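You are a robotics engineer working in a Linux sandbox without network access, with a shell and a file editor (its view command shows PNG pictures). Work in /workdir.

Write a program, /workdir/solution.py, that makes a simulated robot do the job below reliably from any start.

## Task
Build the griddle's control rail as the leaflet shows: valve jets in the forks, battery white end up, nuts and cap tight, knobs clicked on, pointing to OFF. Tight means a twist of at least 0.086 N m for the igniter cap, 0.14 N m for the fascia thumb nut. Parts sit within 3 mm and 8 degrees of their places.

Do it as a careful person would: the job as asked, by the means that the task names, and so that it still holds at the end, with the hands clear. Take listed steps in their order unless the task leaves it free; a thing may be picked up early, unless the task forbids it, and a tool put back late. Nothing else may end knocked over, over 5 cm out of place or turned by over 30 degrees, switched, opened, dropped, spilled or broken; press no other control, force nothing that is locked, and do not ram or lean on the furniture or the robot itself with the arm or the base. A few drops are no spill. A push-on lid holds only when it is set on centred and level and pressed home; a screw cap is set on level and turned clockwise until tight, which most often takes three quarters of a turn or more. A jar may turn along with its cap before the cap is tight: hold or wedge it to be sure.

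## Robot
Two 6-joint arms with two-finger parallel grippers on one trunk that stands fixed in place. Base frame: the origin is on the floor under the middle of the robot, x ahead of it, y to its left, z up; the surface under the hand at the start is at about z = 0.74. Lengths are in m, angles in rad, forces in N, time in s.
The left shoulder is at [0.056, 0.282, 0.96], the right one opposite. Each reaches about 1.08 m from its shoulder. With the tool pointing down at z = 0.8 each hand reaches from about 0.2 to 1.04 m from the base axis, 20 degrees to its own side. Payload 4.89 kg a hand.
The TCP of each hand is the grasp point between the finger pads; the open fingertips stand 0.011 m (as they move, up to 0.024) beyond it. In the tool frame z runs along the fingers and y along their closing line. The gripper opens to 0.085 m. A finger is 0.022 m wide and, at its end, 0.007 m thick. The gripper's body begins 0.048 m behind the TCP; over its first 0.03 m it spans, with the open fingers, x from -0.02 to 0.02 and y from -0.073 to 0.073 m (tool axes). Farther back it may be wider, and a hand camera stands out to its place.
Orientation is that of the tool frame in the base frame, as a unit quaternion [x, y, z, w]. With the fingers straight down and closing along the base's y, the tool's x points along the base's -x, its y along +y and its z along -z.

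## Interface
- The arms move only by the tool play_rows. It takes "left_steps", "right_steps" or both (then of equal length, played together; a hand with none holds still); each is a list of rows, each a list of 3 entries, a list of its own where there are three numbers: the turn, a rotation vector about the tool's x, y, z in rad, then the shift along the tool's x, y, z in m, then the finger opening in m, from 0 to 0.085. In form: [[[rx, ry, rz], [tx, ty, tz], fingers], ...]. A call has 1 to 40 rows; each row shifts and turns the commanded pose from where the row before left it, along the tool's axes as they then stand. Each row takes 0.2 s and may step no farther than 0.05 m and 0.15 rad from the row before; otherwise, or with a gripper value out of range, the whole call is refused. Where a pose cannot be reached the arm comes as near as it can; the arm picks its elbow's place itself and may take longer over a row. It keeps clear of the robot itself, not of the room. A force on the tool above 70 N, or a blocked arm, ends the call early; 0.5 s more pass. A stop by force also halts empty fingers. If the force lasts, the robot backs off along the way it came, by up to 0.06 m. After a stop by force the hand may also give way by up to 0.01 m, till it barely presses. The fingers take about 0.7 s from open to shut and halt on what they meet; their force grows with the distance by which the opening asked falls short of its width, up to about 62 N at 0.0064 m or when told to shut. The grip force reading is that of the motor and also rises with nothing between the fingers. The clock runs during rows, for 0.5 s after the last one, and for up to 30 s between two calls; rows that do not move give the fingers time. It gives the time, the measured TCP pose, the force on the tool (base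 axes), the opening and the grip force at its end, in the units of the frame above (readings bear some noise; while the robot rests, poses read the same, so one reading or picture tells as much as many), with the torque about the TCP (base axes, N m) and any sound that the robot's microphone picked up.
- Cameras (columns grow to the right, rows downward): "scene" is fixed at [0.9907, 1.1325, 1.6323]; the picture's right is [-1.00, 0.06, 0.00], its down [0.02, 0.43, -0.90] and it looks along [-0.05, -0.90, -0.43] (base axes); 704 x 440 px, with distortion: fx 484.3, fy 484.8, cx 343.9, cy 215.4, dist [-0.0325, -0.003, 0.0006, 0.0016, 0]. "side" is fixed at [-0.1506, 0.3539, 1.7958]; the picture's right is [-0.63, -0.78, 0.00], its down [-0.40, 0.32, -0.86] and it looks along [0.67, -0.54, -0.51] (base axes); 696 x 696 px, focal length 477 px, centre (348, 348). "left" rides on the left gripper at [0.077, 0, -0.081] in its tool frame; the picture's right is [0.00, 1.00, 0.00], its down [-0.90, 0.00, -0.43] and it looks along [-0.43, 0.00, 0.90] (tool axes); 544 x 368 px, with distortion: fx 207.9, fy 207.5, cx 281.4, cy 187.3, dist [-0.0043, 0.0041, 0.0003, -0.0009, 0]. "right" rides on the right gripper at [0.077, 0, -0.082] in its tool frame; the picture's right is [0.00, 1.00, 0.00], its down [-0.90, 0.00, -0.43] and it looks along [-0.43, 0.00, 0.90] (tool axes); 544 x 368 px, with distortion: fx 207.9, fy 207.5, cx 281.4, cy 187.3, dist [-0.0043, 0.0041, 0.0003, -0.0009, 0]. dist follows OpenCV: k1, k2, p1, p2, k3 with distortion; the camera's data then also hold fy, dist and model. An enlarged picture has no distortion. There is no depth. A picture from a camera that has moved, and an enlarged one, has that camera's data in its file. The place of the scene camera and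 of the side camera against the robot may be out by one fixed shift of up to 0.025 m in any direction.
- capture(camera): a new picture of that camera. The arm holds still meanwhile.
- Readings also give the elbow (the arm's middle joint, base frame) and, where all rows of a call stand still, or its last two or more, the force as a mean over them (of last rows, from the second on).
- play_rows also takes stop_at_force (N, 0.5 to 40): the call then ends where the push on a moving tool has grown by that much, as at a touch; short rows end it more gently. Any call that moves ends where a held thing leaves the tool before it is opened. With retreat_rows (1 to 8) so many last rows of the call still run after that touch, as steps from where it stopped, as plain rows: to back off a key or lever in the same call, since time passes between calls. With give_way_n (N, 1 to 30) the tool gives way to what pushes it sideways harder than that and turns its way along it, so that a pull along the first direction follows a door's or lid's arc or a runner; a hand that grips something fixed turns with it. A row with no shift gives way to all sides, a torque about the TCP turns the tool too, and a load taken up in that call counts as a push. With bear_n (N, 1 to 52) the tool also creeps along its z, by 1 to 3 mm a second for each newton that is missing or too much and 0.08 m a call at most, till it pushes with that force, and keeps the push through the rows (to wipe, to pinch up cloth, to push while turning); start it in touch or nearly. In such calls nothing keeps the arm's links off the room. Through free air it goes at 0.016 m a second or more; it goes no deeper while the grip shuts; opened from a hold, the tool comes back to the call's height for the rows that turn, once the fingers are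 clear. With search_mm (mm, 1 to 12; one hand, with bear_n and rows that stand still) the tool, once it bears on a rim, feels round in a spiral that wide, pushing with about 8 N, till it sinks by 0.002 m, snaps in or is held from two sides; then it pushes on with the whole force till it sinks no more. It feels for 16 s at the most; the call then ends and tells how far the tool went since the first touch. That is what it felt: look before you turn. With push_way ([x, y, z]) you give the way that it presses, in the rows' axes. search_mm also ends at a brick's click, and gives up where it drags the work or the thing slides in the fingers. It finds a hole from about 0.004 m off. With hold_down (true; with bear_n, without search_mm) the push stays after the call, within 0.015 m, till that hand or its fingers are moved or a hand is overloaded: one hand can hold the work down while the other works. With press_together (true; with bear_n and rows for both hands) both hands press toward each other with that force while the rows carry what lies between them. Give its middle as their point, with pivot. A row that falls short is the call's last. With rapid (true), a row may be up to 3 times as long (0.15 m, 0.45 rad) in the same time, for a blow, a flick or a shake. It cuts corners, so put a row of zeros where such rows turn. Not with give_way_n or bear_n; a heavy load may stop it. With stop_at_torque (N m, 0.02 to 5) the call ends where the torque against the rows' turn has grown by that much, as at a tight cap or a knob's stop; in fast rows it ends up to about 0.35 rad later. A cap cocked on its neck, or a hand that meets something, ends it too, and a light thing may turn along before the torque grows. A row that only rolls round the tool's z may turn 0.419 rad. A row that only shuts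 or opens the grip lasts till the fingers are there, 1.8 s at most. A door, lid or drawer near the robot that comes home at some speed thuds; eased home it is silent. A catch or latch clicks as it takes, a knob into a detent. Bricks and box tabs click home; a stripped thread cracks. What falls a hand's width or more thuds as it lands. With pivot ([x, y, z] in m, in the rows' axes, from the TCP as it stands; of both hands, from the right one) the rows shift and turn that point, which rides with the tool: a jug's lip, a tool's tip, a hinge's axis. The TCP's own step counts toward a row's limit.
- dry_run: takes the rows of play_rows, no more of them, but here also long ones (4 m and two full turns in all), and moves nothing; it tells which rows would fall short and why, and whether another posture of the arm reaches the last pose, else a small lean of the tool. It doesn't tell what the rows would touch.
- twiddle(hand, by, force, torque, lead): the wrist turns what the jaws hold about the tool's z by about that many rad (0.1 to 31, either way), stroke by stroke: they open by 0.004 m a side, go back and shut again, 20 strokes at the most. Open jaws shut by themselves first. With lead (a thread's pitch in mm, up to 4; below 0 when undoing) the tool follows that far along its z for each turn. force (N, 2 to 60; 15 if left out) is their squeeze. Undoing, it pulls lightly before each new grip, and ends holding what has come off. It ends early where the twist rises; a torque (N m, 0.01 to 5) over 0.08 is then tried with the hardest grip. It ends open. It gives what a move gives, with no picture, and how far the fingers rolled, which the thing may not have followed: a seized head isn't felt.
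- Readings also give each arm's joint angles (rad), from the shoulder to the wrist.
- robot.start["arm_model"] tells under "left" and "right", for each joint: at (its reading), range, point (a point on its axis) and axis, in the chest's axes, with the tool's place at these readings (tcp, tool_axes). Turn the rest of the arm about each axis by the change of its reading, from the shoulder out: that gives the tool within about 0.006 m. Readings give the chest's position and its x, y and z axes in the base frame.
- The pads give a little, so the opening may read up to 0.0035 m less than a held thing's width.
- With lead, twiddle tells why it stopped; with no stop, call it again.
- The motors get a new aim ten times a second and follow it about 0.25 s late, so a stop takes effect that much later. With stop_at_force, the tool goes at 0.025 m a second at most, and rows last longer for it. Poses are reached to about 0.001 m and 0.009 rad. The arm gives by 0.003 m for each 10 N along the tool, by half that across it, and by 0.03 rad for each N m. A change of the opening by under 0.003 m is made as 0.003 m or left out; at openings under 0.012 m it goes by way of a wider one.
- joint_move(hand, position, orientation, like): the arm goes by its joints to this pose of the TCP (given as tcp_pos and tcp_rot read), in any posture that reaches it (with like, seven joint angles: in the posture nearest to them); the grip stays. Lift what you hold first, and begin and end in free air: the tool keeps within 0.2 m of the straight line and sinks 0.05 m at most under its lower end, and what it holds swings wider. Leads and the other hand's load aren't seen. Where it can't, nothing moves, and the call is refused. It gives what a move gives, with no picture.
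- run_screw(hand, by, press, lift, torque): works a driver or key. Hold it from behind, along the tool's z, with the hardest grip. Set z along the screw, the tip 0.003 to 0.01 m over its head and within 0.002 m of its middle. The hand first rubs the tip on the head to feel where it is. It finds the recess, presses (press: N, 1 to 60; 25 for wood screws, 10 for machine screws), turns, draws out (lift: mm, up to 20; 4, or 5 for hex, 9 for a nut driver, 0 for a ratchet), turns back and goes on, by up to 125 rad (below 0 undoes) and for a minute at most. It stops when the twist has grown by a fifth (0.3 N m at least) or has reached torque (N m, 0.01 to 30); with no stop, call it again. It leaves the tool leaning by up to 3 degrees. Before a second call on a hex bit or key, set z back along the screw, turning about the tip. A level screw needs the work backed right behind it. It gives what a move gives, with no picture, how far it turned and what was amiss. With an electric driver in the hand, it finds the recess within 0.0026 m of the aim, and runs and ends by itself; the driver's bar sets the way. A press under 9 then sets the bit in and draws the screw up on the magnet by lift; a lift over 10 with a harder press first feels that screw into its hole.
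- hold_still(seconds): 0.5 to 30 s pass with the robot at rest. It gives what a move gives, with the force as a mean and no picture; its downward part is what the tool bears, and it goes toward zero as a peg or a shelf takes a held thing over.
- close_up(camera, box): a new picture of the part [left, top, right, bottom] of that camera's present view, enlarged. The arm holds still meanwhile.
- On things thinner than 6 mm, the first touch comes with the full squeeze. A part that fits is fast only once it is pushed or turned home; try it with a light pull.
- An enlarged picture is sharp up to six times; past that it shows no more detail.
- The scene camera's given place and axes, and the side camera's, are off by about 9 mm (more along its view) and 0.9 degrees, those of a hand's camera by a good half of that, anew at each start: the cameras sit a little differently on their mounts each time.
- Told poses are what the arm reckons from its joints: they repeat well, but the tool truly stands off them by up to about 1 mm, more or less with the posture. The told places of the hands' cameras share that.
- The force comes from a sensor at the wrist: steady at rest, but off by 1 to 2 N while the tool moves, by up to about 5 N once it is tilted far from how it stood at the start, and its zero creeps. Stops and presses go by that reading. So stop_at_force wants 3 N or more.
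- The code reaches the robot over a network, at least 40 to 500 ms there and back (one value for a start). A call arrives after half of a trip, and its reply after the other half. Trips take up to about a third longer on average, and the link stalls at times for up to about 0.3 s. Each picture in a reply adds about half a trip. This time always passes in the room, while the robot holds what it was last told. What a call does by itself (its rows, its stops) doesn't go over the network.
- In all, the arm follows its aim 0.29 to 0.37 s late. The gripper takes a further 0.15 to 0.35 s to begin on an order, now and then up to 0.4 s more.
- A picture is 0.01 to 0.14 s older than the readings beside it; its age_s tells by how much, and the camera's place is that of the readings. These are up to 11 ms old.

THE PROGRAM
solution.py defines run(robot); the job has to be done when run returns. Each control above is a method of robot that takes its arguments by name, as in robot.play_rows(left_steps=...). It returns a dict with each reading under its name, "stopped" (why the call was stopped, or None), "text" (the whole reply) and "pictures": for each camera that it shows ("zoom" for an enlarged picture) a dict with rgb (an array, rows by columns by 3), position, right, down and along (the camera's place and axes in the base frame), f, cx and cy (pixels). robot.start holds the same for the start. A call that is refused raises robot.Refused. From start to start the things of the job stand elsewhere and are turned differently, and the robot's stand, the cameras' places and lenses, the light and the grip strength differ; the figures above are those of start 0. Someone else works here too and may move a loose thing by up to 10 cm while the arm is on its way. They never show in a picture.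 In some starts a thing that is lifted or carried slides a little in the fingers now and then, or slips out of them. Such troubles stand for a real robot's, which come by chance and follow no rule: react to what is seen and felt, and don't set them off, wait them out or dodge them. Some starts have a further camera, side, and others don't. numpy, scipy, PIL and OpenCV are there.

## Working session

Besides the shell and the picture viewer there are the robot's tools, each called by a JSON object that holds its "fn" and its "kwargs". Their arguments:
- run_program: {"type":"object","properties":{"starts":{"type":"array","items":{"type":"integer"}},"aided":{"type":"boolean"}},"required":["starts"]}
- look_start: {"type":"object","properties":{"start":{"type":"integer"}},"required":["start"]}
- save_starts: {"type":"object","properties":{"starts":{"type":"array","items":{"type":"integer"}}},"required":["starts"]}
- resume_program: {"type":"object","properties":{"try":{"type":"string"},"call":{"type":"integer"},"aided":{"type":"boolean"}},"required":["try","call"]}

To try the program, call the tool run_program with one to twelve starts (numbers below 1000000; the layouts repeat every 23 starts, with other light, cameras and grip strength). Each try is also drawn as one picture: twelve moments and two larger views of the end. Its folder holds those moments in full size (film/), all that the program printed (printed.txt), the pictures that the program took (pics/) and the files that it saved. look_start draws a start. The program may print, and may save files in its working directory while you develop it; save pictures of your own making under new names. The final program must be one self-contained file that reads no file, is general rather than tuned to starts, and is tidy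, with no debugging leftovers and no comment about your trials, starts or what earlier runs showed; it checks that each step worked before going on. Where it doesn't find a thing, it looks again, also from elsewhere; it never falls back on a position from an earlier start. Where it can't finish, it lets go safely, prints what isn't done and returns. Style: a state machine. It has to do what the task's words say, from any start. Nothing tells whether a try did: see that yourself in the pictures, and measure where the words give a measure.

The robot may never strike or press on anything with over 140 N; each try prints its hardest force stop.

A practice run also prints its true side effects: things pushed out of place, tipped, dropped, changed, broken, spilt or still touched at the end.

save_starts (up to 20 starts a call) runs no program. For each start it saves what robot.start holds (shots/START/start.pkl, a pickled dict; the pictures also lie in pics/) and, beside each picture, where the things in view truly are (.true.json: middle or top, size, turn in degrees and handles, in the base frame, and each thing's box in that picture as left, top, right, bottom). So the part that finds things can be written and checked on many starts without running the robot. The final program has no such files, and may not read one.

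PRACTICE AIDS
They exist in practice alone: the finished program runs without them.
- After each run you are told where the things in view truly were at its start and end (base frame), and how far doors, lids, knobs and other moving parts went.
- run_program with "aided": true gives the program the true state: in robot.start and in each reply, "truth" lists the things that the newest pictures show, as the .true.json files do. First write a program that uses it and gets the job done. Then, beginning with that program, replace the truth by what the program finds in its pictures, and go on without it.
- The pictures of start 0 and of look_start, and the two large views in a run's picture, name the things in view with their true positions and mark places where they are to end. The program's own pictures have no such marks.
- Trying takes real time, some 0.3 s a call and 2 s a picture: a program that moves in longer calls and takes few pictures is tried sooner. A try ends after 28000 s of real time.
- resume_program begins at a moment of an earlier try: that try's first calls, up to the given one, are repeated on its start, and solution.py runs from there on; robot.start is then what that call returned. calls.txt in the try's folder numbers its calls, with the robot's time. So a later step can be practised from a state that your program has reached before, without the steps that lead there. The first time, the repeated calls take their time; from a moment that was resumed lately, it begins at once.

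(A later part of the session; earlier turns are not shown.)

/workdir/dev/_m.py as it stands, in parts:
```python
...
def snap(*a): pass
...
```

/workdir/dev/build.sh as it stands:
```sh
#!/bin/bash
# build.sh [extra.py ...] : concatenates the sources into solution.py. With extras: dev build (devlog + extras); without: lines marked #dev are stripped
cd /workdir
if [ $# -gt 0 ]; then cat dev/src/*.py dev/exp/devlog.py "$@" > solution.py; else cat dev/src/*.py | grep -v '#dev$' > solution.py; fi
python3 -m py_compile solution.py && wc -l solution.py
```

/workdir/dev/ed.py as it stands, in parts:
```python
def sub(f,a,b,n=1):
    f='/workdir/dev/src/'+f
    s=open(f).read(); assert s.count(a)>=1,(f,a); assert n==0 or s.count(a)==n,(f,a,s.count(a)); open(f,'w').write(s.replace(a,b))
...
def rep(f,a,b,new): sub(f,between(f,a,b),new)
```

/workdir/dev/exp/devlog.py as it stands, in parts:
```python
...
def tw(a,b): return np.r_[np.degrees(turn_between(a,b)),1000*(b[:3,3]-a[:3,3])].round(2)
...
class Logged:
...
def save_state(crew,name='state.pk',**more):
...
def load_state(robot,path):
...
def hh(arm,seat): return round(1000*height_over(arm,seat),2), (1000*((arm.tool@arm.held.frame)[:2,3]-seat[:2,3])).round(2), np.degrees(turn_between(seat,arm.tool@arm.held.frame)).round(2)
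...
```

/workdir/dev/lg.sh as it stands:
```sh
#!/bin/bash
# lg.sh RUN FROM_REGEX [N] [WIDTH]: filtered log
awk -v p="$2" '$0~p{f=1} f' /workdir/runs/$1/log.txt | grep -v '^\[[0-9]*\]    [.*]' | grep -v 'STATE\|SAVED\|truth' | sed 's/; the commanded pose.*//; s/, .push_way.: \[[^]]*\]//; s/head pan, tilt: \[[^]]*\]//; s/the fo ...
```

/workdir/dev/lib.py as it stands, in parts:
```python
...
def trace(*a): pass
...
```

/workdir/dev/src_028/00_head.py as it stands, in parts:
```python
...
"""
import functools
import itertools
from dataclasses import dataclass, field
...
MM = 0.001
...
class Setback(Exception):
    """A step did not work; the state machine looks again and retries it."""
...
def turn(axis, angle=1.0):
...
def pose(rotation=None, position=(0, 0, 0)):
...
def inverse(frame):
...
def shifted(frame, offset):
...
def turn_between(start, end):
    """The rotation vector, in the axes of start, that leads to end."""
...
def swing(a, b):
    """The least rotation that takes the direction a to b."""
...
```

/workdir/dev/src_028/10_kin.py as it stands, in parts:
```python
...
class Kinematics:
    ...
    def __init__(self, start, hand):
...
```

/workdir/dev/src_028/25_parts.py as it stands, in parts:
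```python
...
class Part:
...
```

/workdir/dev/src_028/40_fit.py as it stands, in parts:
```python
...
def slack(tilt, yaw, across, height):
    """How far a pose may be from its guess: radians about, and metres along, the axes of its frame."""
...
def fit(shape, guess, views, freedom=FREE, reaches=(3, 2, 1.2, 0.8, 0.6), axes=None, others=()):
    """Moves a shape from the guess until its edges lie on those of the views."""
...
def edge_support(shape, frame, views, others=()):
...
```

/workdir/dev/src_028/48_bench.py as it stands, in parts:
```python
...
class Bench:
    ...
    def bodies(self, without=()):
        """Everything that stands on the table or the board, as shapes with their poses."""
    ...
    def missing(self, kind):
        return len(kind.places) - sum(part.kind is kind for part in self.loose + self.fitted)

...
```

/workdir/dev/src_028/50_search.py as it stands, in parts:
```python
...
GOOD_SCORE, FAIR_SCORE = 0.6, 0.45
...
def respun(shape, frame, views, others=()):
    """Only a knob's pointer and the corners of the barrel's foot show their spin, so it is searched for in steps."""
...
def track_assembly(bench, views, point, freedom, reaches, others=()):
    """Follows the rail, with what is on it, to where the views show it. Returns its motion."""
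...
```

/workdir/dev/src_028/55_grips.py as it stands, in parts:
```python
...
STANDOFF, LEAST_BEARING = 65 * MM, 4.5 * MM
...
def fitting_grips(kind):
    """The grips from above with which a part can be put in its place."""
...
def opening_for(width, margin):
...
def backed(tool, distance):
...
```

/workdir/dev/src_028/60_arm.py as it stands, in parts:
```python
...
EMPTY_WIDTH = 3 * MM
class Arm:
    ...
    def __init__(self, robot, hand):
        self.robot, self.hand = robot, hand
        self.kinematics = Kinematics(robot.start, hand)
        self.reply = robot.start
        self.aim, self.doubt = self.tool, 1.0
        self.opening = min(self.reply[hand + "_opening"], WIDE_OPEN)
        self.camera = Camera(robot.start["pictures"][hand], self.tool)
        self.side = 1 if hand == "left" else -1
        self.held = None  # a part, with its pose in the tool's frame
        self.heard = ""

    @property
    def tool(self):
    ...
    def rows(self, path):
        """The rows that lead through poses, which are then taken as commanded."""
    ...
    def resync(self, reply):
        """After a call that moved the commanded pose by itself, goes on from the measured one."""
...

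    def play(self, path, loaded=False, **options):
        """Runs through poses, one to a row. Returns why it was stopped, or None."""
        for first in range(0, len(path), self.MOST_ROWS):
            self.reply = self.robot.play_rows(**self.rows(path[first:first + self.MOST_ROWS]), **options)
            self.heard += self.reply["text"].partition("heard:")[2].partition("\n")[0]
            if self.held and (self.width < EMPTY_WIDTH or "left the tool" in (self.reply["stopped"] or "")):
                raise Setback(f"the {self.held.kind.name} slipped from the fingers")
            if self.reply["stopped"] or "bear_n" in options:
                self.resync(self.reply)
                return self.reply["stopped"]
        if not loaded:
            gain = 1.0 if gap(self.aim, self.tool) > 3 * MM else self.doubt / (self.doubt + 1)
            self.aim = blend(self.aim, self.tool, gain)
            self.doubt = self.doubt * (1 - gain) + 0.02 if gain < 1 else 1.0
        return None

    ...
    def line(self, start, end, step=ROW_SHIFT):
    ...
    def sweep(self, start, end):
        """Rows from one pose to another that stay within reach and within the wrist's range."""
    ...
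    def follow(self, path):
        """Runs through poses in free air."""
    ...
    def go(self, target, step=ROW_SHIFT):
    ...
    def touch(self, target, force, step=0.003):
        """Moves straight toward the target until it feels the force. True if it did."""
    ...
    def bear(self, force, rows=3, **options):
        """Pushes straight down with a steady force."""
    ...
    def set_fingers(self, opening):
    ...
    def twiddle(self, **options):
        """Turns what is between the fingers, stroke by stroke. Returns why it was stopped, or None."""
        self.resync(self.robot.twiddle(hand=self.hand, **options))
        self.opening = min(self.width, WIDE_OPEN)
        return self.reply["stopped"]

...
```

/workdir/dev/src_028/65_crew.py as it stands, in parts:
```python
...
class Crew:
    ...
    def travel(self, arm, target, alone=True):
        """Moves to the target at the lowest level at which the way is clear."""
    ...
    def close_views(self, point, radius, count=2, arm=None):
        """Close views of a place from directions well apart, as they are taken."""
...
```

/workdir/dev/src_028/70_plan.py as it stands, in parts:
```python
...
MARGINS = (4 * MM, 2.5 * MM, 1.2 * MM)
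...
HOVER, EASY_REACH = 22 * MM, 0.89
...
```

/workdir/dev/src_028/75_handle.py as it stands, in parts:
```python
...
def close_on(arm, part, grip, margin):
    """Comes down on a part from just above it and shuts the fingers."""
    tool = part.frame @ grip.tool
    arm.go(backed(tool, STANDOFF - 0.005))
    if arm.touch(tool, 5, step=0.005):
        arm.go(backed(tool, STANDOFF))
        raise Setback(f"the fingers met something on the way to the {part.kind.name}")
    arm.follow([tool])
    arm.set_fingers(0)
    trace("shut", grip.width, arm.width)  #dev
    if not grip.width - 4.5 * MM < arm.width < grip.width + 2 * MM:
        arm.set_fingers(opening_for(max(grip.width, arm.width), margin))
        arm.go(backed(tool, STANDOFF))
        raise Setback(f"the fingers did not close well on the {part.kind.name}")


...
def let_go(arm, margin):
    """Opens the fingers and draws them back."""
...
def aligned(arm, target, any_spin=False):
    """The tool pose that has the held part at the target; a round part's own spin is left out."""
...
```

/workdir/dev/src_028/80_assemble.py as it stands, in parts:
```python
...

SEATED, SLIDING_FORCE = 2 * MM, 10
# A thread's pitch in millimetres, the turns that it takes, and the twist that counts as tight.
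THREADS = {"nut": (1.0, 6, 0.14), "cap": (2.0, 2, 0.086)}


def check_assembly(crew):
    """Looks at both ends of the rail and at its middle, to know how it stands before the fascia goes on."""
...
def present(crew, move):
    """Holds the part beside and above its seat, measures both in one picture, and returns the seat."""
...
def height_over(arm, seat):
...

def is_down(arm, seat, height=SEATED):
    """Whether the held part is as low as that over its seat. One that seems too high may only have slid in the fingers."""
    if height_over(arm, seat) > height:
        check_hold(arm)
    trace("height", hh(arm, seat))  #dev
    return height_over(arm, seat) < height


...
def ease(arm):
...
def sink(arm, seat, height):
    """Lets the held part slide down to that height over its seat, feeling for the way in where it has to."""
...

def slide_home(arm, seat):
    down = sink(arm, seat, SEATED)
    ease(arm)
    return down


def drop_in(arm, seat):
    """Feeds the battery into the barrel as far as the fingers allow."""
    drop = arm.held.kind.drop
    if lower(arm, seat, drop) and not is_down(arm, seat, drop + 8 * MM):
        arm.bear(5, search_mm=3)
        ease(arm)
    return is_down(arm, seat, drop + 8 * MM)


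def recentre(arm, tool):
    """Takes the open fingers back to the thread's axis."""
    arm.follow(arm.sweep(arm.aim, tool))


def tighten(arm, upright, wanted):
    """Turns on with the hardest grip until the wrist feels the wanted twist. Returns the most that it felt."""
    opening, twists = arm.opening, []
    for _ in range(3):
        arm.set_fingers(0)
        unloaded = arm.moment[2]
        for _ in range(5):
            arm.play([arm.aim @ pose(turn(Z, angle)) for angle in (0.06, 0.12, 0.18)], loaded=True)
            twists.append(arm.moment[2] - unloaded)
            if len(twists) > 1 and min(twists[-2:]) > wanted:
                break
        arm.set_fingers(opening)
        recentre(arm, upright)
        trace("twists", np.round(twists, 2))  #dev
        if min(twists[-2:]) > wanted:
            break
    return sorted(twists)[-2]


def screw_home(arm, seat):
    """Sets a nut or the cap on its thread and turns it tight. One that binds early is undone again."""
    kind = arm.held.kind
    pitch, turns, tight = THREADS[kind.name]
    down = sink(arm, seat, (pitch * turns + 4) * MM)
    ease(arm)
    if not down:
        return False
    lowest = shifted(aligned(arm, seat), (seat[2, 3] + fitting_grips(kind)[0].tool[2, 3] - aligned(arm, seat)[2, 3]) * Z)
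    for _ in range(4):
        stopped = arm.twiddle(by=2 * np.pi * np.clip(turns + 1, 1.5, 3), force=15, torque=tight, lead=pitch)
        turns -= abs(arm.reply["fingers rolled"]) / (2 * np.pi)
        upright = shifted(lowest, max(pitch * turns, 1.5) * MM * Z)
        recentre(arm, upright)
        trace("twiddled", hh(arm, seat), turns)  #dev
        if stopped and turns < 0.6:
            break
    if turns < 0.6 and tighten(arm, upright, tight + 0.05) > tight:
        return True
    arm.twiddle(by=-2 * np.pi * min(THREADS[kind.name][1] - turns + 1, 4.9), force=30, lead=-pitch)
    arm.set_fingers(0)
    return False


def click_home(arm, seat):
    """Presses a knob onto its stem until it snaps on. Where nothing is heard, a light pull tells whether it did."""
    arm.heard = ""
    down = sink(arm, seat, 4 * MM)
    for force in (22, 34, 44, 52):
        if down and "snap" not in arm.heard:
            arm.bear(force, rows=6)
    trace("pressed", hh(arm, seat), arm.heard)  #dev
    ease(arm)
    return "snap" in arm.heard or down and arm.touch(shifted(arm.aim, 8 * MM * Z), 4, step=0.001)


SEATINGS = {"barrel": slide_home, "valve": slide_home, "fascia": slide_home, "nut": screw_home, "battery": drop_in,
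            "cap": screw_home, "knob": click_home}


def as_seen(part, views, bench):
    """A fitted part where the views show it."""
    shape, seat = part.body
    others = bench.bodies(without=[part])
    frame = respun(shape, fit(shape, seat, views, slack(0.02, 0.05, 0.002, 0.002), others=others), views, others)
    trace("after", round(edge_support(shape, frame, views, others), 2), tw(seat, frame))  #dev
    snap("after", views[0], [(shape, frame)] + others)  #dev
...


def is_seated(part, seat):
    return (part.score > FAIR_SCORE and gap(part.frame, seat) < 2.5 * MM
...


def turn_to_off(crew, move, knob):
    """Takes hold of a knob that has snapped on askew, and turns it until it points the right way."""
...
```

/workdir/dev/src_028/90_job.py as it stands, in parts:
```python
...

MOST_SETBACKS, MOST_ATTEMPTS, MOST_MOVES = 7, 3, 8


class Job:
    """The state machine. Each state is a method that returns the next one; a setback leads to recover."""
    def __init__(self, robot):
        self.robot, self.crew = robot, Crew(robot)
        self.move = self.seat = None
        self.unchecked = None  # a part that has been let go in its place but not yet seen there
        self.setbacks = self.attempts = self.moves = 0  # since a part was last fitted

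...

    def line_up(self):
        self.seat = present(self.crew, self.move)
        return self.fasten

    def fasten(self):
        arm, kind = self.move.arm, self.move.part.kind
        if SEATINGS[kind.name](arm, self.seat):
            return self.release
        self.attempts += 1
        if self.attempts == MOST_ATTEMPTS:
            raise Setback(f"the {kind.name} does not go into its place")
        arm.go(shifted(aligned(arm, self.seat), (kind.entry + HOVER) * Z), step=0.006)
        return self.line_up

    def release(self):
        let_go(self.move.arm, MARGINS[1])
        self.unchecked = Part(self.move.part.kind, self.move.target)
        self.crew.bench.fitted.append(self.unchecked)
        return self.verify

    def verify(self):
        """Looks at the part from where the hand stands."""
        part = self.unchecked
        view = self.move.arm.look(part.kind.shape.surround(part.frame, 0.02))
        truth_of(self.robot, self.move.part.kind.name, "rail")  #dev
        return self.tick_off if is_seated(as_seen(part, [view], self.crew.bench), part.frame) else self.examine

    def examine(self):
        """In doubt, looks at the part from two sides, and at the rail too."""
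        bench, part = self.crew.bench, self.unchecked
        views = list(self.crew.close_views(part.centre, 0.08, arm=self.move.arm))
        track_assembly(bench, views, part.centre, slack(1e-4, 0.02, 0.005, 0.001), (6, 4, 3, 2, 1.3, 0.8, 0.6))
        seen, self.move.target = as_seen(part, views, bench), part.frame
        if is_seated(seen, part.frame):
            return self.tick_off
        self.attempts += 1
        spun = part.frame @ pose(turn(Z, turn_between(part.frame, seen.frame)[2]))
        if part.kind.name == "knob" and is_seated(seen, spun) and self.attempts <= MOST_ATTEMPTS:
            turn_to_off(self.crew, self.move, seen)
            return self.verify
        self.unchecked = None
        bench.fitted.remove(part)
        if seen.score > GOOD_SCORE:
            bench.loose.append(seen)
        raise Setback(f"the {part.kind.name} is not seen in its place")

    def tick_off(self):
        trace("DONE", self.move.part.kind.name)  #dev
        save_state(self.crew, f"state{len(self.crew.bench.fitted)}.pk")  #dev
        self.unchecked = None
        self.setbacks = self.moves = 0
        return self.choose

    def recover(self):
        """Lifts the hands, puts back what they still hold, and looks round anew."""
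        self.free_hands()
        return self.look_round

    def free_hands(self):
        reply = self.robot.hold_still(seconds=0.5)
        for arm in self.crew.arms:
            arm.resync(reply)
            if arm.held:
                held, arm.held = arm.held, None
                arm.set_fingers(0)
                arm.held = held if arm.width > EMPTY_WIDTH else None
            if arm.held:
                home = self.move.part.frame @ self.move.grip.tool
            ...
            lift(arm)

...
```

```bash
cd /workdir/dev; diff -r src src_028 && python3 - <<'E'
import sys; sys.path.insert(0,'/workdir/dev')
from ed import sub, rep
f='80_assemble.py'
sub(f,'''SEATED, SLIDING_FORCE = 2 * MM, 10
# A thread's pitch in millimetres, the turns that it takes, and the twist that counts as tight.
THREADS = {"nut": (1.0, 6, 0.14), "cap": (2.0, 2, 0.086)}
''','''SEATED, SLIDING_FORCE = 2 * MM, 10
# How high over its seat a part may come to rest before it is screwed or pressed home.
RESTS = {"nut": 10 * MM, "cap": 8 * MM, "knob": 4 * MM}
# A thread's pitch and its length, and the twist that counts as tight.
THREADS = {"nut": (1 * MM, 6 * MM, 0.14), "cap": (2 * MM, 4 * MM, 0.086)}
''')
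sub(f,'def is_down(arm, seat, height=SEATED):','def is_down(arm, seat, height):')
rep(f,'def slide_home(arm, seat):','def drop_in(arm, seat):','')
rep(f,'def recentre(arm, tool):','def tighten(','''def insert(arm, seat):
    """Lets the held part down into its place, as far as it goes without being turned or pressed. True if it got there."""
    if arm.held.kind.drop:
        return drop_in(arm, seat)
    down = sink(arm, seat, RESTS.get(arm.held.kind.name, SEATED))
    ease(arm)
    return down or "snap" in arm.heard


def recentre(arm, tool):
    """Takes the open fingers back to the thread's axis."""
    arm.follow(arm.sweep(arm.aim, tool))


def regrip(arm, seat, height):
    """Lets go of a nut or the cap at that height over its seat and sets the fingers evenly round it, however it has slid."""
    kind, tool = arm.held.kind, aligned(arm, seat)
    aside = np.clip(tool[:3, 3] - seat[:3, 3], -MM, MM) * [1, 1, 0]
    tool = pose(swing(tool[:3, 2], -Z) @ tool[:3, :3], seat[:3, 3] + aside + fitting_grips(kind)[0].tool[2, 3] * Z)
    arm.set_fingers(opening_for(arm.width, MARGINS[0]))
    recentre(arm, shifted(tool, height * Z))
    arm.held = Part(kind, inverse(tool) @ seat)


''')
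rep(f,'def screw_home(arm, seat):','def as_seen(','''def screw_home(arm, seat):
    """Turns a nut or the cap that rests on its thread until it is tight. One that binds early is undone again."""
    pitch, length, tight = THREADS[arm.held.kind.name]
    height = min(height_over(arm, seat), length)
    regrip(arm, seat, max(height, 1.5 * MM))
    lowest = aligned(arm, seat)
    for _ in range(4):
        stopped = arm.twiddle(by=2 * np.pi * np.clip(height / pitch + 1, 1.5, 3), force=15, torque=tight, lead=pitch / MM)
        height -= pitch * abs(arm.reply["fingers rolled"]) / (2 * np.pi)
        upright = shifted(lowest, max(height, 1.5 * MM) * Z)
        recentre(arm, upright)
        trace("twiddled", hh(arm, seat), height)  #dev
        if stopped and height < 1.2 * MM:
            break
    if height < 1.2 * MM and tighten(arm, upright, tight + 0.05) > tight:
        return True
    unscrew(arm, pitch)
    return False


def unscrew(arm, pitch):
    arm.twiddle(by=-31, force=30, lead=-pitch / MM)
    arm.set_fingers(0)


def click_home(arm, seat):
    """Presses a knob onto its stem until it snaps on. Where nothing is heard, a light pull tells whether it did."""
    for force in (22, 34, 44, 52):
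        if "snap" not in arm.heard:
            arm.bear(force, rows=6)
    trace("pressed", hh(arm, seat), arm.heard)  #dev
    ease(arm)
    return "snap" in arm.heard or arm.touch(shifted(arm.aim, 8 * MM * Z), 4, step=0.001)


FASTENINGS = {"nut": screw_home, "cap": screw_home, "knob": click_home}


''')
rep(f,'def as_seen(','def is_seated(','''def as_seen(part, views, bench, heights=(0,)):
    """A part where the views show it best: in its place, or at about one of some heights over it."""
    shape, seat = part.body
    others = bench.bodies(without=[part])
    frames = [respun(shape, fit(shape, shifted(seat, height * Z), views, slack(0.02, 0.05, 0.002, 0.002), others=others),
                     views, others) for height in heights]
    best = max((Part(part.kind, frame, edge_support(shape, frame, views, others)) for frame in frames),
               key=lambda seen: seen.score)
    trace("after", round(best.score, 2), tw(seat, best.frame))  #dev
    snap("after", views[0], [best.body] + others)  #dev
    return best


''')
rep(f,'def turn_to_off(',None,'''def take_hold(crew, move, part):
    """Shuts the fingers on a part that is on the rail."""
    move.arm.opening = opening_for(move.grip.width, MARGINS[1])
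    crew.travel(move.arm, backed(part.frame @ move.grip.tool, STANDOFF))
    close_on(move.arm, part, move.grip, MARGINS[1])


def turn_to_off(crew, move, knob):
    """Turns a knob that has snapped on askew until it points the right way."""
    arm = move.arm
    take_hold(crew, move, knob)
    turned = arm.aim @ pose(turn(Z, -turn_between(knob.frame, move.target)[2]))
    arm.play(arm.line(arm.aim, turned) + [turned], loaded=True, stop_at_torque=0.2)
    let_go(arm, MARGINS[1])
''')

f='75_handle.py'
sub(f,'''    arm.set_fingers(0)
    trace("shut"''','''    arm.set_fingers(0)
    arm.heard = ""
    trace("shut"''')

f='60_arm.py'
sub(f,'''            self.reply = self.robot.play_rows(**self.rows(path[first:first + self.MOST_ROWS]), **options)
            self.heard += self.reply["text"].partition("heard:")[2].partition("\\n")[0]
            if self.held and (self.width < EMPTY_WIDTH or "left the tool" in (self.reply["stopped"] or "")):
                raise Setback(f"the {self.held.kind.name} slipped from the fingers")
''','''            self.take_note(self.robot.play_rows(**self.rows(path[first:first + self.MOST_ROWS]), **options))
''')
sub(f,'''    def play(self, path,''','''    def take_note(self, reply):
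        self.reply = reply
        self.heard += reply["text"].partition("heard:")[2].partition("\\n")[0]
        if self.held and (self.width < EMPTY_WIDTH or "left the tool" in (reply["stopped"] or "")):
            raise Setback(f"the {self.held.kind.name} slipped from the fingers")

    def play(self, path,''')
sub(f,'''        self.resync(self.robot.twiddle(hand=self.hand, **options))
''','''        self.take_note(self.robot.twiddle(hand=self.hand, **options))
        self.resync(self.reply)
''')
sub(f,'''        self.heard = ""

    @property''','''        self.heard = ""  # the sounds since the fingers last took hold

    @property''')

f='48_bench.py'
sub(f,'return len(kind.places) - sum(part.kind is kind for part in self.loose + self.fitted)','return max(len(kind.places) - sum(part.kind is kind for part in self.loose + self.fitted), 0)')

f='90_job.py'
sub(f,'''MOST_SETBACKS, MOST_ATTEMPTS, MOST_MOVES = 7, 3, 8
''','''MOST_SETBACKS, MOST_ATTEMPTS, MOST_MOVES = 8, 3, 8
Stage = enum.IntEnum("Stage", "LOOSE LINED_UP INSERTED FASTENED")
''')
sub(f,'''        self.move = self.seat = None
        self.unchecked = None  # a part that has been let go in its place but not yet seen there
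''','''        self.move = self.seat = self.seen = None
        self.stage = Stage.LOOSE  # how far the part of that move has come
        self.unchecked = None  # that part, while it is taken to be in its place but has not been seen there
''')
rep(f,'    def line_up(self):','    def verify(self):','''    def line_up(self):
        self.seat, self.stage = present(self.crew, self.move), Stage.LINED_UP
        return self.insert

    def insert(self):
        return self.fasten if insert(self.move.arm, self.seat) else self.draw_back

    def fasten(self):
        self.stage, fastening = Stage.INSERTED, FASTENINGS.get(self.move.part.kind.name)
        return self.draw_back if fastening and not fastening(self.move.arm, self.seat) else self.release

    def draw_back(self):
        arm, kind = self.move.arm, self.move.part.kind
        self.stage, self.attempts = Stage.LINED_UP, self.attempts + 1
        arm.go(shifted(aligned(arm, self.seat), (kind.entry + HOVER) * Z), step=0.006)
        if self.attempts >= MOST_ATTEMPTS:
            raise Setback(f"the {kind.name} does not go into its place")
        return self.line_up

    def release(self):
        self.stage = Stage.FASTENED
        let_go(self.move.arm, MARGINS[1])
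        self.take_as_placed()
        return self.verify

''')
rep(f,'    def examine(self):','    def free_hands(self):','''    def examine(self):
        """In doubt, looks at the part's place from two sides, and at the rail too."""
        bench, part, kind = self.crew.bench, self.unchecked, self.unchecked.kind
        views = list(self.crew.close_views(part.centre, 0.08, arm=self.move.arm))
        track_assembly(bench, views, part.centre, slack(1e-4, 0.02, 0.005, 0.001), (6, 4, 3, 2, 1.3, 0.8, 0.6))
        self.seen, self.move.target = as_seen(part, views, bench, np.arange(0, kind.entry, 3 * MM)), part.frame
        fast = self.stage is Stage.FASTENED or kind.name not in FASTENINGS
        if fast and is_seated(self.seen, part.frame):
            return self.tick_off
        self.attempts += 1
        if self.seen.score < FAIR_SCORE or self.attempts > MOST_ATTEMPTS:
            self.take_as_loose()
            raise Setback(f"the {kind.name} is not seen in its place")
        spun = part.frame @ pose(turn(Z, turn_between(part.frame, self.seen.frame)[2]))
        return self.turn_knob if fast and kind.name == "knob" and is_seated(self.seen, spun) else self.take_again

    def turn_knob(self):
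        turn_to_off(self.crew, self.move, self.seen)
        return self.verify

    def take_again(self):
        """Takes hold of a part that rests at its place, to fasten it or to put it in anew."""
        move, offset = self.move, (self.seen.frame - self.move.target)[:3, 3]
        take_hold(self.crew, move, self.seen)
        self.take_as_loose()
        move.arm.held = Part(move.part.kind, inverse(move.grip.tool))
        self.seat = shifted(move.target, offset * [1, 1, 0])
        return self.fasten if offset[2] < RESTS.get(move.part.kind.name, -np.inf) else self.draw_back

    def tick_off(self):
        trace("DONE", self.move.part.kind.name)  #dev
        save_state(self.crew, f"state{len(self.crew.bench.fitted)}.pk")  #dev
        self.unchecked, self.stage = None, Stage.LOOSE
        self.setbacks = self.moves = 0
        return self.choose

    def recover(self):
        """Frees the hands and looks round anew. A part that had come as far as its place may have stayed there."""
        self.free_hands()
        if self.unchecked:
            self.attempts += 1
            if self.attempts > MOST_ATTEMPTS:
                self.take_as_loose()
        elif self.stage is not Stage.LOOSE:
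            self.attempts = 0
            self.take_as_placed()
        return self.look_round

''')
sub(f,'''    def free_hands(self):
        reply = self.robot.hold_still(seconds=0.5)
        for arm in self.crew.arms:
            arm.resync(reply)
            if arm.held:
''','''    def take_as_placed(self):
        self.unchecked = Part(self.move.part.kind, self.move.target)
        self.crew.bench.fitted.append(self.unchecked)

    def take_as_loose(self):
        self.crew.bench.fitted.remove(self.unchecked)
        self.unchecked, self.stage = None, Stage.LOOSE

    def free_hands(self):
        """Lifts the hands. A part that is in its place is left there, any other is put back where it was taken."""
        reply = self.robot.hold_still(seconds=0.5)
        for arm in self.crew.arms:
            arm.resync(reply)
            if self.stage >= Stage.INSERTED and arm is self.move.arm and (arm.held or not arm.opening):
                let_go(arm, MARGINS[1])
            if arm.held:
''')
sub('00_head.py','import functools\n','import enum\nimport functools\n')
E
sed -n 1,60p src/90_job.py; sed -n '/def take_as_placed/,$p' src/90_job.py; cat /workdir/runs/028_start54/calls.txt | sed -n '268,282p' | cut -c1-150
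```

```text
# --------------------------------------------------------------------------
# The job
# --------------------------------------------------------------------------

MOST_SETBACKS, MOST_ATTEMPTS, MOST_MOVES = 8, 3, 8
Stage = enum.IntEnum("Stage", "LOOSE LINED_UP INSERTED FASTENED")


class Job:
    """The state machine. Each state is a method that returns the next one; a setback leads to recover."""

    def __init__(self, robot):
        self.robot, self.crew = robot, Crew(robot)
        self.move = self.seat = self.seen = None
        self.stage = Stage.LOOSE  # how far the part of that move has come
        self.unchecked = None  # that part, while it is taken to be in its place but has not been seen there
        self.setbacks = self.attempts = self.moves = 0  # since a part was last fitted

    def run(self):
        state = self.look_round
        while state is not None:
            trace("STATE", state.__name__)  #dev
            try:
                state = state()
            except Exception as setback:  # a refused call or a picture that fits nothing counts as one too
                print(f"{state.__name__}: {setback}")
                trace("SETBACK", setback if isinstance(setback, Setback) else "UNEXPECTED " + __import__("traceback").format_exc())  #dev
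                self.setbacks += 1
                state = self.recover if self.setbacks <= MOST_SETBACKS else self.give_up

    def undone(self):
        bench = self.crew.bench
        return [kind for kind in KINDS.values() if bench is None or bench.open_seats(kind)]

    def look_round(self):
        crew, views = self.crew, self.crew.survey()
        if crew.bench is None:
            crew.find_bench(views)
        else:
            find_assembly(crew.bench, views)
        crew.take_stock(views, thorough=self.setbacks > 1)
        for p in crew.bench.loose: trace("HAVE", describe(p))  #dev
        truth_of(self.robot, "")  #dev
        return self.examine if self.unchecked else self.choose

    def choose(self):
        if not self.undone():
            return self.finish
        self.moves, self.attempts = self.moves + 1, 0
        if self.moves > MOST_MOVES + self.setbacks:
            self.moves = 0
            raise Setback("moving parts about leads nowhere")
        self.move = plan_step(self.crew, self.undone()[0])
        trace("MOVE", describe(self.move.part), isinstance(self.move, Move) and (self.move.arm.hand, self.move.final, self.move.margin), self.move.target[:3, 3])  #dev
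        return self.haul if isinstance(self.move, Haul) else self.pick

    def haul(self):
        carry_out(self.crew, self.move)
    def take_as_placed(self):
        self.unchecked = Part(self.move.part.kind, self.move.target)
        self.crew.bench.fitted.append(self.unchecked)

    def take_as_loose(self):
        self.crew.bench.fitted.remove(self.unchecked)
        self.unchecked, self.stage = None, Stage.LOOSE

    def free_hands(self):
        """Lifts the hands. A part that is in its place is left there, any other is put back where it was taken."""
        reply = self.robot.hold_still(seconds=0.5)
        for arm in self.crew.arms:
            arm.resync(reply)
            if self.stage >= Stage.INSERTED and arm is self.move.arm and (arm.held or not arm.opening):
                let_go(arm, MARGINS[1])
            if arm.held:
                held, arm.held = arm.held, None
                arm.set_fingers(0)
                arm.held = held if arm.width > EMPTY_WIDTH else None
            if arm.held:
                home = self.move.part.frame @ self.move.grip.tool
                if np.linalg.norm((arm.tool - home)[:2, 3]) > 0.015:
                    lift(arm)
                    self.crew.travel(arm, shifted(home, 0.05 * Z))
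                leave(arm)
            lift(arm)

    def finish(self):
        for arm in self.crew.arms:
            self.crew.park(arm)
        print("The control rail is built.")

    def give_up(self):
        arms = self.crew.arms
        for step in (self.free_hands, *(functools.partial(action, arm) for action in (leave, self.crew.park) for arm in arms)):
            try:
                step()
            except Exception as setback:
                print(f"give_up: {setback}")
        print("Not done: " + ", ".join(kind.name for kind in self.undone()))


def run(robot):
    robot = Logged(robot)  #dev
    Job(robot).run()
268 516.7 s play_rows
269 517.9 s play_rows
270 519.1 s play_rows
271 521.4 s play_rows
272 523.4 s play_rows
273 525.4 s play_rows
274 567.3 s twiddle
275 569.3 s play_rows
276 570.4 s hold_still
277 571.4 s play_rows
278 573.6 s play_rows
279 574.8 s play_rows
280 579.2 s play_rows
281 582.4 s play_rows
282 582.5 s close_up
```

```bash
cd /workdir/dev; cat > exp/chaos1.py <<'E'
STATE='/workdir/runs/028_start54/state6.pk'
def resumed(robot):
    robot = Logged(robot)
    crew, s = load_state(robot, STATE)
    job = Job.__new__(Job); real = Crew
    globals()['Crew'] = lambda r: crew
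    job.__init__(robot); globals()['Crew'] = real
    return job
_count = {}
def once(key, n=1):
    _count[key] = _count.get(key, 0) + 1
    return _count[key] == n
_lower = lower
def lower(arm, seat, depth, force=4):
    name = arm.held.kind.name
    if name in ('nut', 'cap', 'knob', 'battery') and once('drop' + name):
        tool = aligned(arm, seat)
        arm.go(shifted(tool, max(arm.aim[2, 3] - tool[2, 3], 0) * Z))
        arm.go(shifted(tool, (arm.held.kind.entry - 0.003) * Z), step=0.004)
        trace('INJECT drop', name)
        arm.set_fingers(arm.width + 0.008)
        arm.go(shifted(arm.aim, 0.04 * Z))
        arm.set_fingers(0)
    return _lower(arm, seat, depth, force)
_tighten = tighten
def tighten(arm, upright, wanted):
    r = _tighten(arm, upright, wanted)
    if arm.held.kind.name == 'nut' and once('unscrew', 2) or arm.held.kind.name == 'cap' and once('unscrewcap'):
        trace('INJECT unscrew'); return 0
    return r
_click = click_home
def click_home(arm, seat):
    if once('deaf', 2):
        trace('INJECT deaf')
        note = arm.take_note
        def deaf(reply): note(reply); arm.heard = ''
        arm.take_note = deaf
        try: return _click(arm, seat)
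        finally: del arm.take_note
    return _click(arm, seat)
FASTENINGS['knob'] = click_home
def run(robot):
    resumed(robot).run()
E
./build.sh dev/exp/chaos1.py
```

```text
2889 solution.py
```

{"fn": "resume_program", "kwargs": {"try": "028_start54", "call": 258, "aided": true}}

```text
start 54: the program ran to its end; ended at 2426 s after 715 calls; force stops 1, the hardest at 70 N; side effects: none; picture: runs/029_start54/film.png
truly, at the start (base frame, m): gas valve middle [0.687, 0.22, 0.783], turned 64.0 degrees; gas valve middle [0.686, 0.152, 0.783], turned 178.0 degrees; gas valve middle [0.901, 0.172, 0.783], turned 99.0 degrees; gas valve middle [0.751, 0.234, 0.783], turned 8.0 degrees; igniter barrel middle [0.693, 0.097, 0.778], turned -3.0 degrees; igniter battery middle [0.87, -0.096, 0.777], turned 68.0 degrees; control fascia middle [0.925, -0.165, 0.757], turned -90.0 degrees; burner knob middle [0.839, -0.58, 0.765], turned 43.0 degrees; burner knob middle [0.705, -0.582, 0.765], turned 11.0 degrees; burner knob middle [0.766, -0.43, 0.765], turned -174.0 degrees; burner knob middle [0.934, -0.448, 0.765], turned -56.0 degrees; igniter cap middle [0.59, -0.308, 0.754], turned -155.0 degrees; fascia thumb nut middle [0.608, -0.234, 0.747], turned 20.0 degrees; fascia thumb nut middle [0.712, -0.344, 0.759], turned 130.0 degrees; gas rail middle [0.795, -0.152, 0.798], turned -90.0 degrees; griddle board middle [0.81, -0.165, 0.753], turned -90.0 degrees
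truly, at the end (base frame, m): gas valve middle [0.588, -0.31, 0.812], turned -162.0 degrees; gas valve middle [0.649, -0.289, 0.815], turned -163.0 degrees; gas valve middle [0.863, -0.219, 0.823], turned -162.0 degrees; gas valve middle [0.801, -0.24, 0.82], turned -162.0 degrees; igniter barrel middle [0.72, -0.25, 0.813], turned -164.0 degrees; igniter battery middle [0.72, -0.25, 0.823], turned -25.0 degrees; control fascia middle [0.72, -0.25, 0.819], turned -162.0 degrees; burner knob middle [0.773, -0.451, 0.765], turned 93.0 degrees; burner knob middle [0.705, -0.582, 0.765], turned 11.0 degrees; burner knob middle [0.857, -0.206, 0.846], turned -158.0 degrees; burner knob middle [0.796, -0.226, 0.844], turned -161.0 degrees; igniter cap middle [0.719, -0.25, 0.842], turned -98.0 degrees; fascia thumb nut middle [0.905, -0.189, 0.838], turned -51.0 degrees; fascia thumb nut middle [0.535, -0.311, 0.824], turned -158.0 degrees
line_up: the nut slipped from the fingers
insert: the nut slipped from the fingers
line_up: the right arm fell short of its aim
recover: the nut slipped from the fingers
insert: the battery slipped from the fingers
insert: the cap slipped from the fingers
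line_up: the rail is not where it was
recover: the right arm was stopped on its way: stopped in row 2 (right hand): the force on the tool passed its limit at 70 N (the readings are from after the stop); the commanded pose is now the measured one
insert: the knob slipped from the fingers
line_up: the rail is not where it was
line_up: the rail is not where it was
line_up: the rail is not where it was
line_up: the knob slipped from the fingers
line_up: the rail is not where it was
line_up: the knob slipped from the fingers
line_up: the rail is not where it was
line_up: the rail is not where it was
line_up: the rail is not where it was
Not done: knob
```

```bash
cd /workdir; dev/lg.sh 029_start54 'STATE' 150 260 | grep -v "still there\|HAVE\|inspect"
```

```text
[271] track 0.79 [ 0. 0. -0.03 -0.39 -0.12 0.27]
[271] MOVE nut [ 711.7 -345.7 759.5] yaw 40.7 tilt 0.0 s 0.00 ('right', True, 0.004) [0.7946 0.0279 0.8301]
[273] refound nut [ 711.5 -345.7 759.4] yaw 41.1 tilt 0.0 s 0.72 [-0.175 -0.051 -0.0861]
[275] > 13 r {'stop_at_force': 5} [ 711.4 -345.7 780.7] F [-1. -0.1 0.1] M [ 0.01 -0.16 0.02] w 0.0328 
[277] shut 0.0215 0.0221
[278] > 7 r {'stop_at_force': 11} [ 711.3 -345.8 810.5] F [-1.4 -0.3 -0.6] M [ 0.03 -0.22 0. ] w 0.0221 
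[279] > 14 r [ 731.1 -280.5 910.9] F [-1.1 -0.7 0.4] M [ 0.08 -0.17 -0.02] w 0.0 | heard: thud | stopped in row 5 (right hand): the held thing left the tool
[279] SETBACK the nut slipped from the fingers
[280] > hold_still r {'seconds': 0.5} [ 731.1 -280.6 910.9] F [-0.8 -0.7 0.6] M [ 0.08 -0.13 -0.02] w 0.0 
[294] track 0.74 [-0. 0. 0.05 0.14 0.32 0.15]
[310] MOVE nut [ 607.7 -235.7 747.8] yaw -89.2 tilt 0.0 s 0.00 ('right', True, 0.004) [0.7946 0.0282 0.8301]
[312] refound nut [ 607.6 -235.5 747.7] yaw -90.2 tilt 0.0 s 0.73 [-0.0683 0.2388 -0.1085]
[314] > 13 r {'stop_at_force': 5} [ 607.2 -235.1 769. ] F [-1.3 -0.6 1.1] M [ 0.07 -0.24 0.02] w 0.0323 
[316] shut 0.0215 0.0221
[317] > 7 r {'stop_at_force': 11} [ 607.9 -235.3 799.5] F [-0.8 -0.1 0.2] M [ 0.01 -0.14 0. ] w 0.0221 
[319] hold 0.88 0.89 0.88 [ 0.02 -0.01 0.42 -1.1 -0.5 1.94] [ 0.19 -0.44 0.25]
[319] track 0.86 [-0. 0. -0. 0.28 -0.49 0.22]
[319] counterpart [-0. -0. 0. 0.09 0.14 0. ]
[321] INJECT drop nut
[324] SETBACK the nut slipped from the fingers
[325] > hold_still r {'seconds': 0.5} [795.6 27.4 910.3] F [-0.8 0.5 0.4] M [-0.09 -0.15 -0.01] w 0.0 
[339] track 0.71 [-0. 0. 0.09 -0.57 0.44 -0.2 ]
[343] track 0.73 [-0. -0. 0.01 0.6 -0.26 0.94]
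[343] after 0.8 [ 0.18 -0.01 0.08 0.63 -0.06 7.07]
[346] > 12 r {'stop_at_force': 5} [795.9 27.5 864.6] F [-0.8 0.6 0.4] M [-0.11 -0.12 0.02] w 0.0296 
[348] shut 0.0215 0.0221
[351] > twiddle r {'by': np.float64(18.84955592153876), 'force': 15, 'torque': 0.14, 'lead': 1.0} [795.8 28.8 861.5] F [-1.3 -0.3 0.5] M [ 0. -0.22 0. ] w 0.0323 | fingers rolled: 18.151 | strokes: 7
[352] twiddled (3.71, ([ 0.1 , -0.42]), ([-0.01, -0.11, -0.17])) 0.0031
[353] > twiddle r {'by': np.float64(18.84955592153876), 'force': 15, 'torque': 0.14, 'lead': 1.0} [795.4 29.5 859.1] F [-0.3 0. -0.5] M [-0.01 -0.08 0.01] w 0.0323 | fingers rolled: 18.151 | strokes: 7
[354] twiddled (1.21, ([-0.02, 0.01]), ([0.27, 0.31, 0.05])) 0.0002
[355] > twiddle r {'by': np.float64(9.42477796076938), 'force': 15, 'torque': 0.14, 'lead': 1.0} [795.4 28.1 858.9] F [-0.5 0.3 0.4] M [-0.07 -0.1 0.02] w 0.0323 | fingers rolled: 1.309 | strokes: 3 | stopped: the twist at the wrist rose to the torque asked fo
[356] twiddled (1.41, ([0.14, 0.12]), ([-0.11, 0.01, -0.06])) 0.0
[361] twists [0.28 0.33]
[364] after 0.89 [ 0.12 0.04 0.09 0.73 0.19 -0.13]
[364] DONE nut
[364] MOVE nut [ 707.1 -363.1 763.2] yaw -102.1 tilt 92.0 s 0.78 ('right', False, 0.004) [ 0.7279 -0.3656 0.7639]
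[366] refound nut [ 707.1 -363.2 763.2] yaw -104.2 tilt 91.8 s 0.76 [-0.0817 -0.0788 -0.0089]
[368] > 13 r {'stop_at_force': 5} [ 707.4 -366.5 787.4] F [-0.2 -0.3 -0.1] M [ 0.04 -0.03 0.01] w 0.0323 
[370] shut 0.0215 0.0216
[371] > 7 r {'stop_at_force': 11} [ 706.7 -366.8 817.6] F [ 0.1 0.4 -0.7] M [-0.07 -0.01 0.01] w 0.0216 
[373] hold 0.8 0.79 0.8 [-0. -0.01 -0.26 -0.84 -0.43 1.34] [ 0.08 -0.39 0.14]
[375] > 5 r {'stop_at_force': 4} [ 718.7 -365.4 793.1] F [-0.5 -0.2 -0.6] M [ 0. -0.07 0.01] w 0.0216 
[376] > 11 r {'stop_at_force': 3} [ 718.7 -365.1 787.9] F [-0.4 0. 0.8] M [-0.02 -0.11 0.05] w 0.0216 | stopped in row 9 (right hand): touch
[382] MOVE nut [ 721.1 -364.6 763.5] yaw -178.9 tilt 90.3 s 0.69 ('right', False, 0.004) [ 0.7203 -0.3657 0.7561]
[384] refound nut [ 721.8 -364.9 763.4] yaw 174.5 tilt 90.4 s 0.77 [ 0.7617 -0.3012 -0.041 ]
[386] > 13 r {'stop_at_force': 5} [ 708.1 -365.1 780.7] F [-1.3 -1.1 1. ] M [ 0.12 -0.12 0.14] w 0.0323 
[388] shut 0.0215 0.0221
[389] > 7 r {'stop_at_force': 11} [ 707.8 -365.4 810.7] F [-0.5 -0.9 -0.2] M [ 0.11 -0.05 0.08] w 0.0221 
[391] hold 0.77 0.8 0.77 [-0.01 -0.01 -1.03 -1.75 -0.46 2.88] [ 0.21 -0.36 0.34]
[393] > 5 r {'stop_at_force': 4} [ 711.7 -381.8 781.7] F [-1.3 -1. 1.3] M [-0.08 0. -0.01] w 0.0221 
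[394] > 11 r {'stop_at_force': 3} [ 711.7 -382. 774.3] F [-1. -0.6 1.6] M [-0.12 0.02 -0.01] w 0.0221 | stopped in row 11 (right hand): touch
[396] MOVE nut [ 720.2 -366.1 762.8] yaw -119.5 tilt 0.0 s 0.00 ('right', True, 0.004) [ 0.7949 -0.3621 0.8301]
[398] refound nut [ 718.7 -366.9 762.7] yaw -118.8 tilt 0.0 s 0.63 [-1.5228 -0.8712 -0.0993]
[400] > 12 r {'stop_at_force': 5} [ 718.8 -367. 783.5] F [-1.2 0.8 0.4] M [-0.14 -0.18 0.02] w 0.0336 
[402] shut 0.0215 0.0221
[403] > 7 r {'stop_at_force': 11} [ 718.8 -367.1 813.7] F [-0.6 0.4 -0.7] M [-0.09 -0.12 0.01] w 0.0221 
[405] hold 0.8 0.8 0.8 [-0.01 0. 0.08 -2.07 -0.23 4.08] [ 0.54 -0.12 0.66]
[405] track 0.81 [ 0. 0. -0. -0.62 0.06 0.53]
[405] counterpart [-0. 0. -0. -0.01 0.12 -0. ]
[409] > 12 r {'stop_at_force': 4} [ 794.7 -361.6 874.9] F [-1.7 0.5 0.6] M [-0.09 -0.15 0.02] w 0.0221 | stopped in row 5 (right hand): touch
[409] touch (16.02, ([-0.1 , 0.12]), ([ 0.15, -0.03, -0.02]))
[410] > 6 r {'bear_n': 10} [ 794.2 -361.6 874.5] F [-4.8 0.6 9.4] M [-0.09 0. 0.02] w 0.0221 
[411] hold 0.8 0.78 0.8 [-0.02 0. -0.17 -2.41 -0.37 3.17] [-0.11 -0.26 0.13]
[411] height (15.49, ([-0.55, -0.14]), ([ 0.04, -0.08, 0.15]))
[412] > 3 r {'bear_n': 10, 'search_mm': 4} [ 792.8 -361.1 867.5] F [0.3 0.8 1.3] M [-0.08 -0.04 0.01] w 0.0221 the right tool went since the first touch: [-0.0013, 0.0004, -0.0067] | | stopped in row 3 (right hand): it sank and bears again, or is held from two
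[413] > 6 r {'bear_n': 10} [ 792.8 -361.1 867.4] F [-2.2 0.7 10.7] M [-0.05 0.04 0. ] w 0.0221 
[413] height (8.39, ([-1.38, 0.31]), ([1.09, 0.4 , 0.15]))
[414] > 6 r {'bear_n': 2} [ 792.8 -361.1 867.4] F [0.1 0.4 0.7] M [-0.02 -0.03 -0.01] w 0.0221 
[417] > twiddle r {'by': np.float64(18.84955592153876), 'force': 15, 'torque': 0.14, 'lead': 1.0} [ 795.3 -361. 862.9] F [-0.6 -0.3 0. ] M [ 0.03 -0.11 0.01] w 0.0323 | fingers rolled: 18.5 | strokes: 7
[418] twiddled (1.98, ([0.6, 0.4]), ([-0.1 , -0.06, -0. ])) 0.0031
[419] > twiddle r {'by': np.float64(18.84955592153876), 'force': 15, 'torque': 0.14, 'lead': 1.0} [ 794.5 -360.8 857.3] F [-0.2 0.1 0. ] M [-0.03 -0.04 0.02] w 0.0328 | fingers rolled: 18.5 | strokes: 7
[420] twiddled (0.77, ([0.37, 0.71]), ([0.08, 0.31, 0.11])) 0.0001
[421] > twiddle r {'by': np.float64(9.42477796076938), 'force': 15, 'torque': 0.14, 'lead': 1.0} [ 794.9 -361.3 859. ] F [-0.1 -0.1 0.5] M [ 0. -0.03 0.03] w 0.0328 | fingers rolled: 0.646 | strokes: 2 | stopped: the twist at the wrist rose to the torque asked
[422] twiddled (1.48, ([0.21, 0.35]), ([ 0.16, -0.04, -0.11])) 0.0
[427] twists [0.28 0.25]
[427] INJECT unscrew
[428] > twiddle r {'by': -31, 'force': 30, 'lead': -1.0} [ 795. -361.3 862.8] F [-0.7 -0.8 -0.6] M [ 0.11 -0.12 0.02] w 0.0323 | fingers rolled: -15.184 | strokes: 6
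[433] SETBACK the right arm fell short of its aim
[434] > hold_still r {'seconds': 0.5} [ 826.1 -365.5 896.8] F [ 0.6 -6.5 -9.8] M [-0.28 -0.1 0.03] w 0.0221 
[436] > 7 r [ 825.1 -361.9 945.7] F [-0.1 -0.1 -0.5] M [ 0. -0.04 0.02] w 0.0 | stopped in row 7 (right hand): the held thing left the tool
[436] SETBACK the nut slipped from the fingers
[437] > hold_still r {'seconds': 0.5} [ 825.2 -361.9 945.7] F [ 0.1 0. -0.5] M [-0.02 -0.02 0.01] w 0.0 
[450] track 0.29 [ 0. 0. 0.25 2.22 -1.62 0.07]
[450] fascia matches [0.38]
[450] track 0.79 [-0. 0. 0.03 0.18 0.22 0.41]
[454] track 0.75 [ 0. 0. 0.08 0.11 -0.1 0.72]
[454] after 0.76 [ 0.05 0.14 -0.09 0.38 0.04 2.67]
[457] > 13 r {'stop_at_force': 5} [ 828.5 -374.9 860.4] F [0.1 0.1 0.2] M [-0.02 -0.02 0.05] w 0.0291 
```

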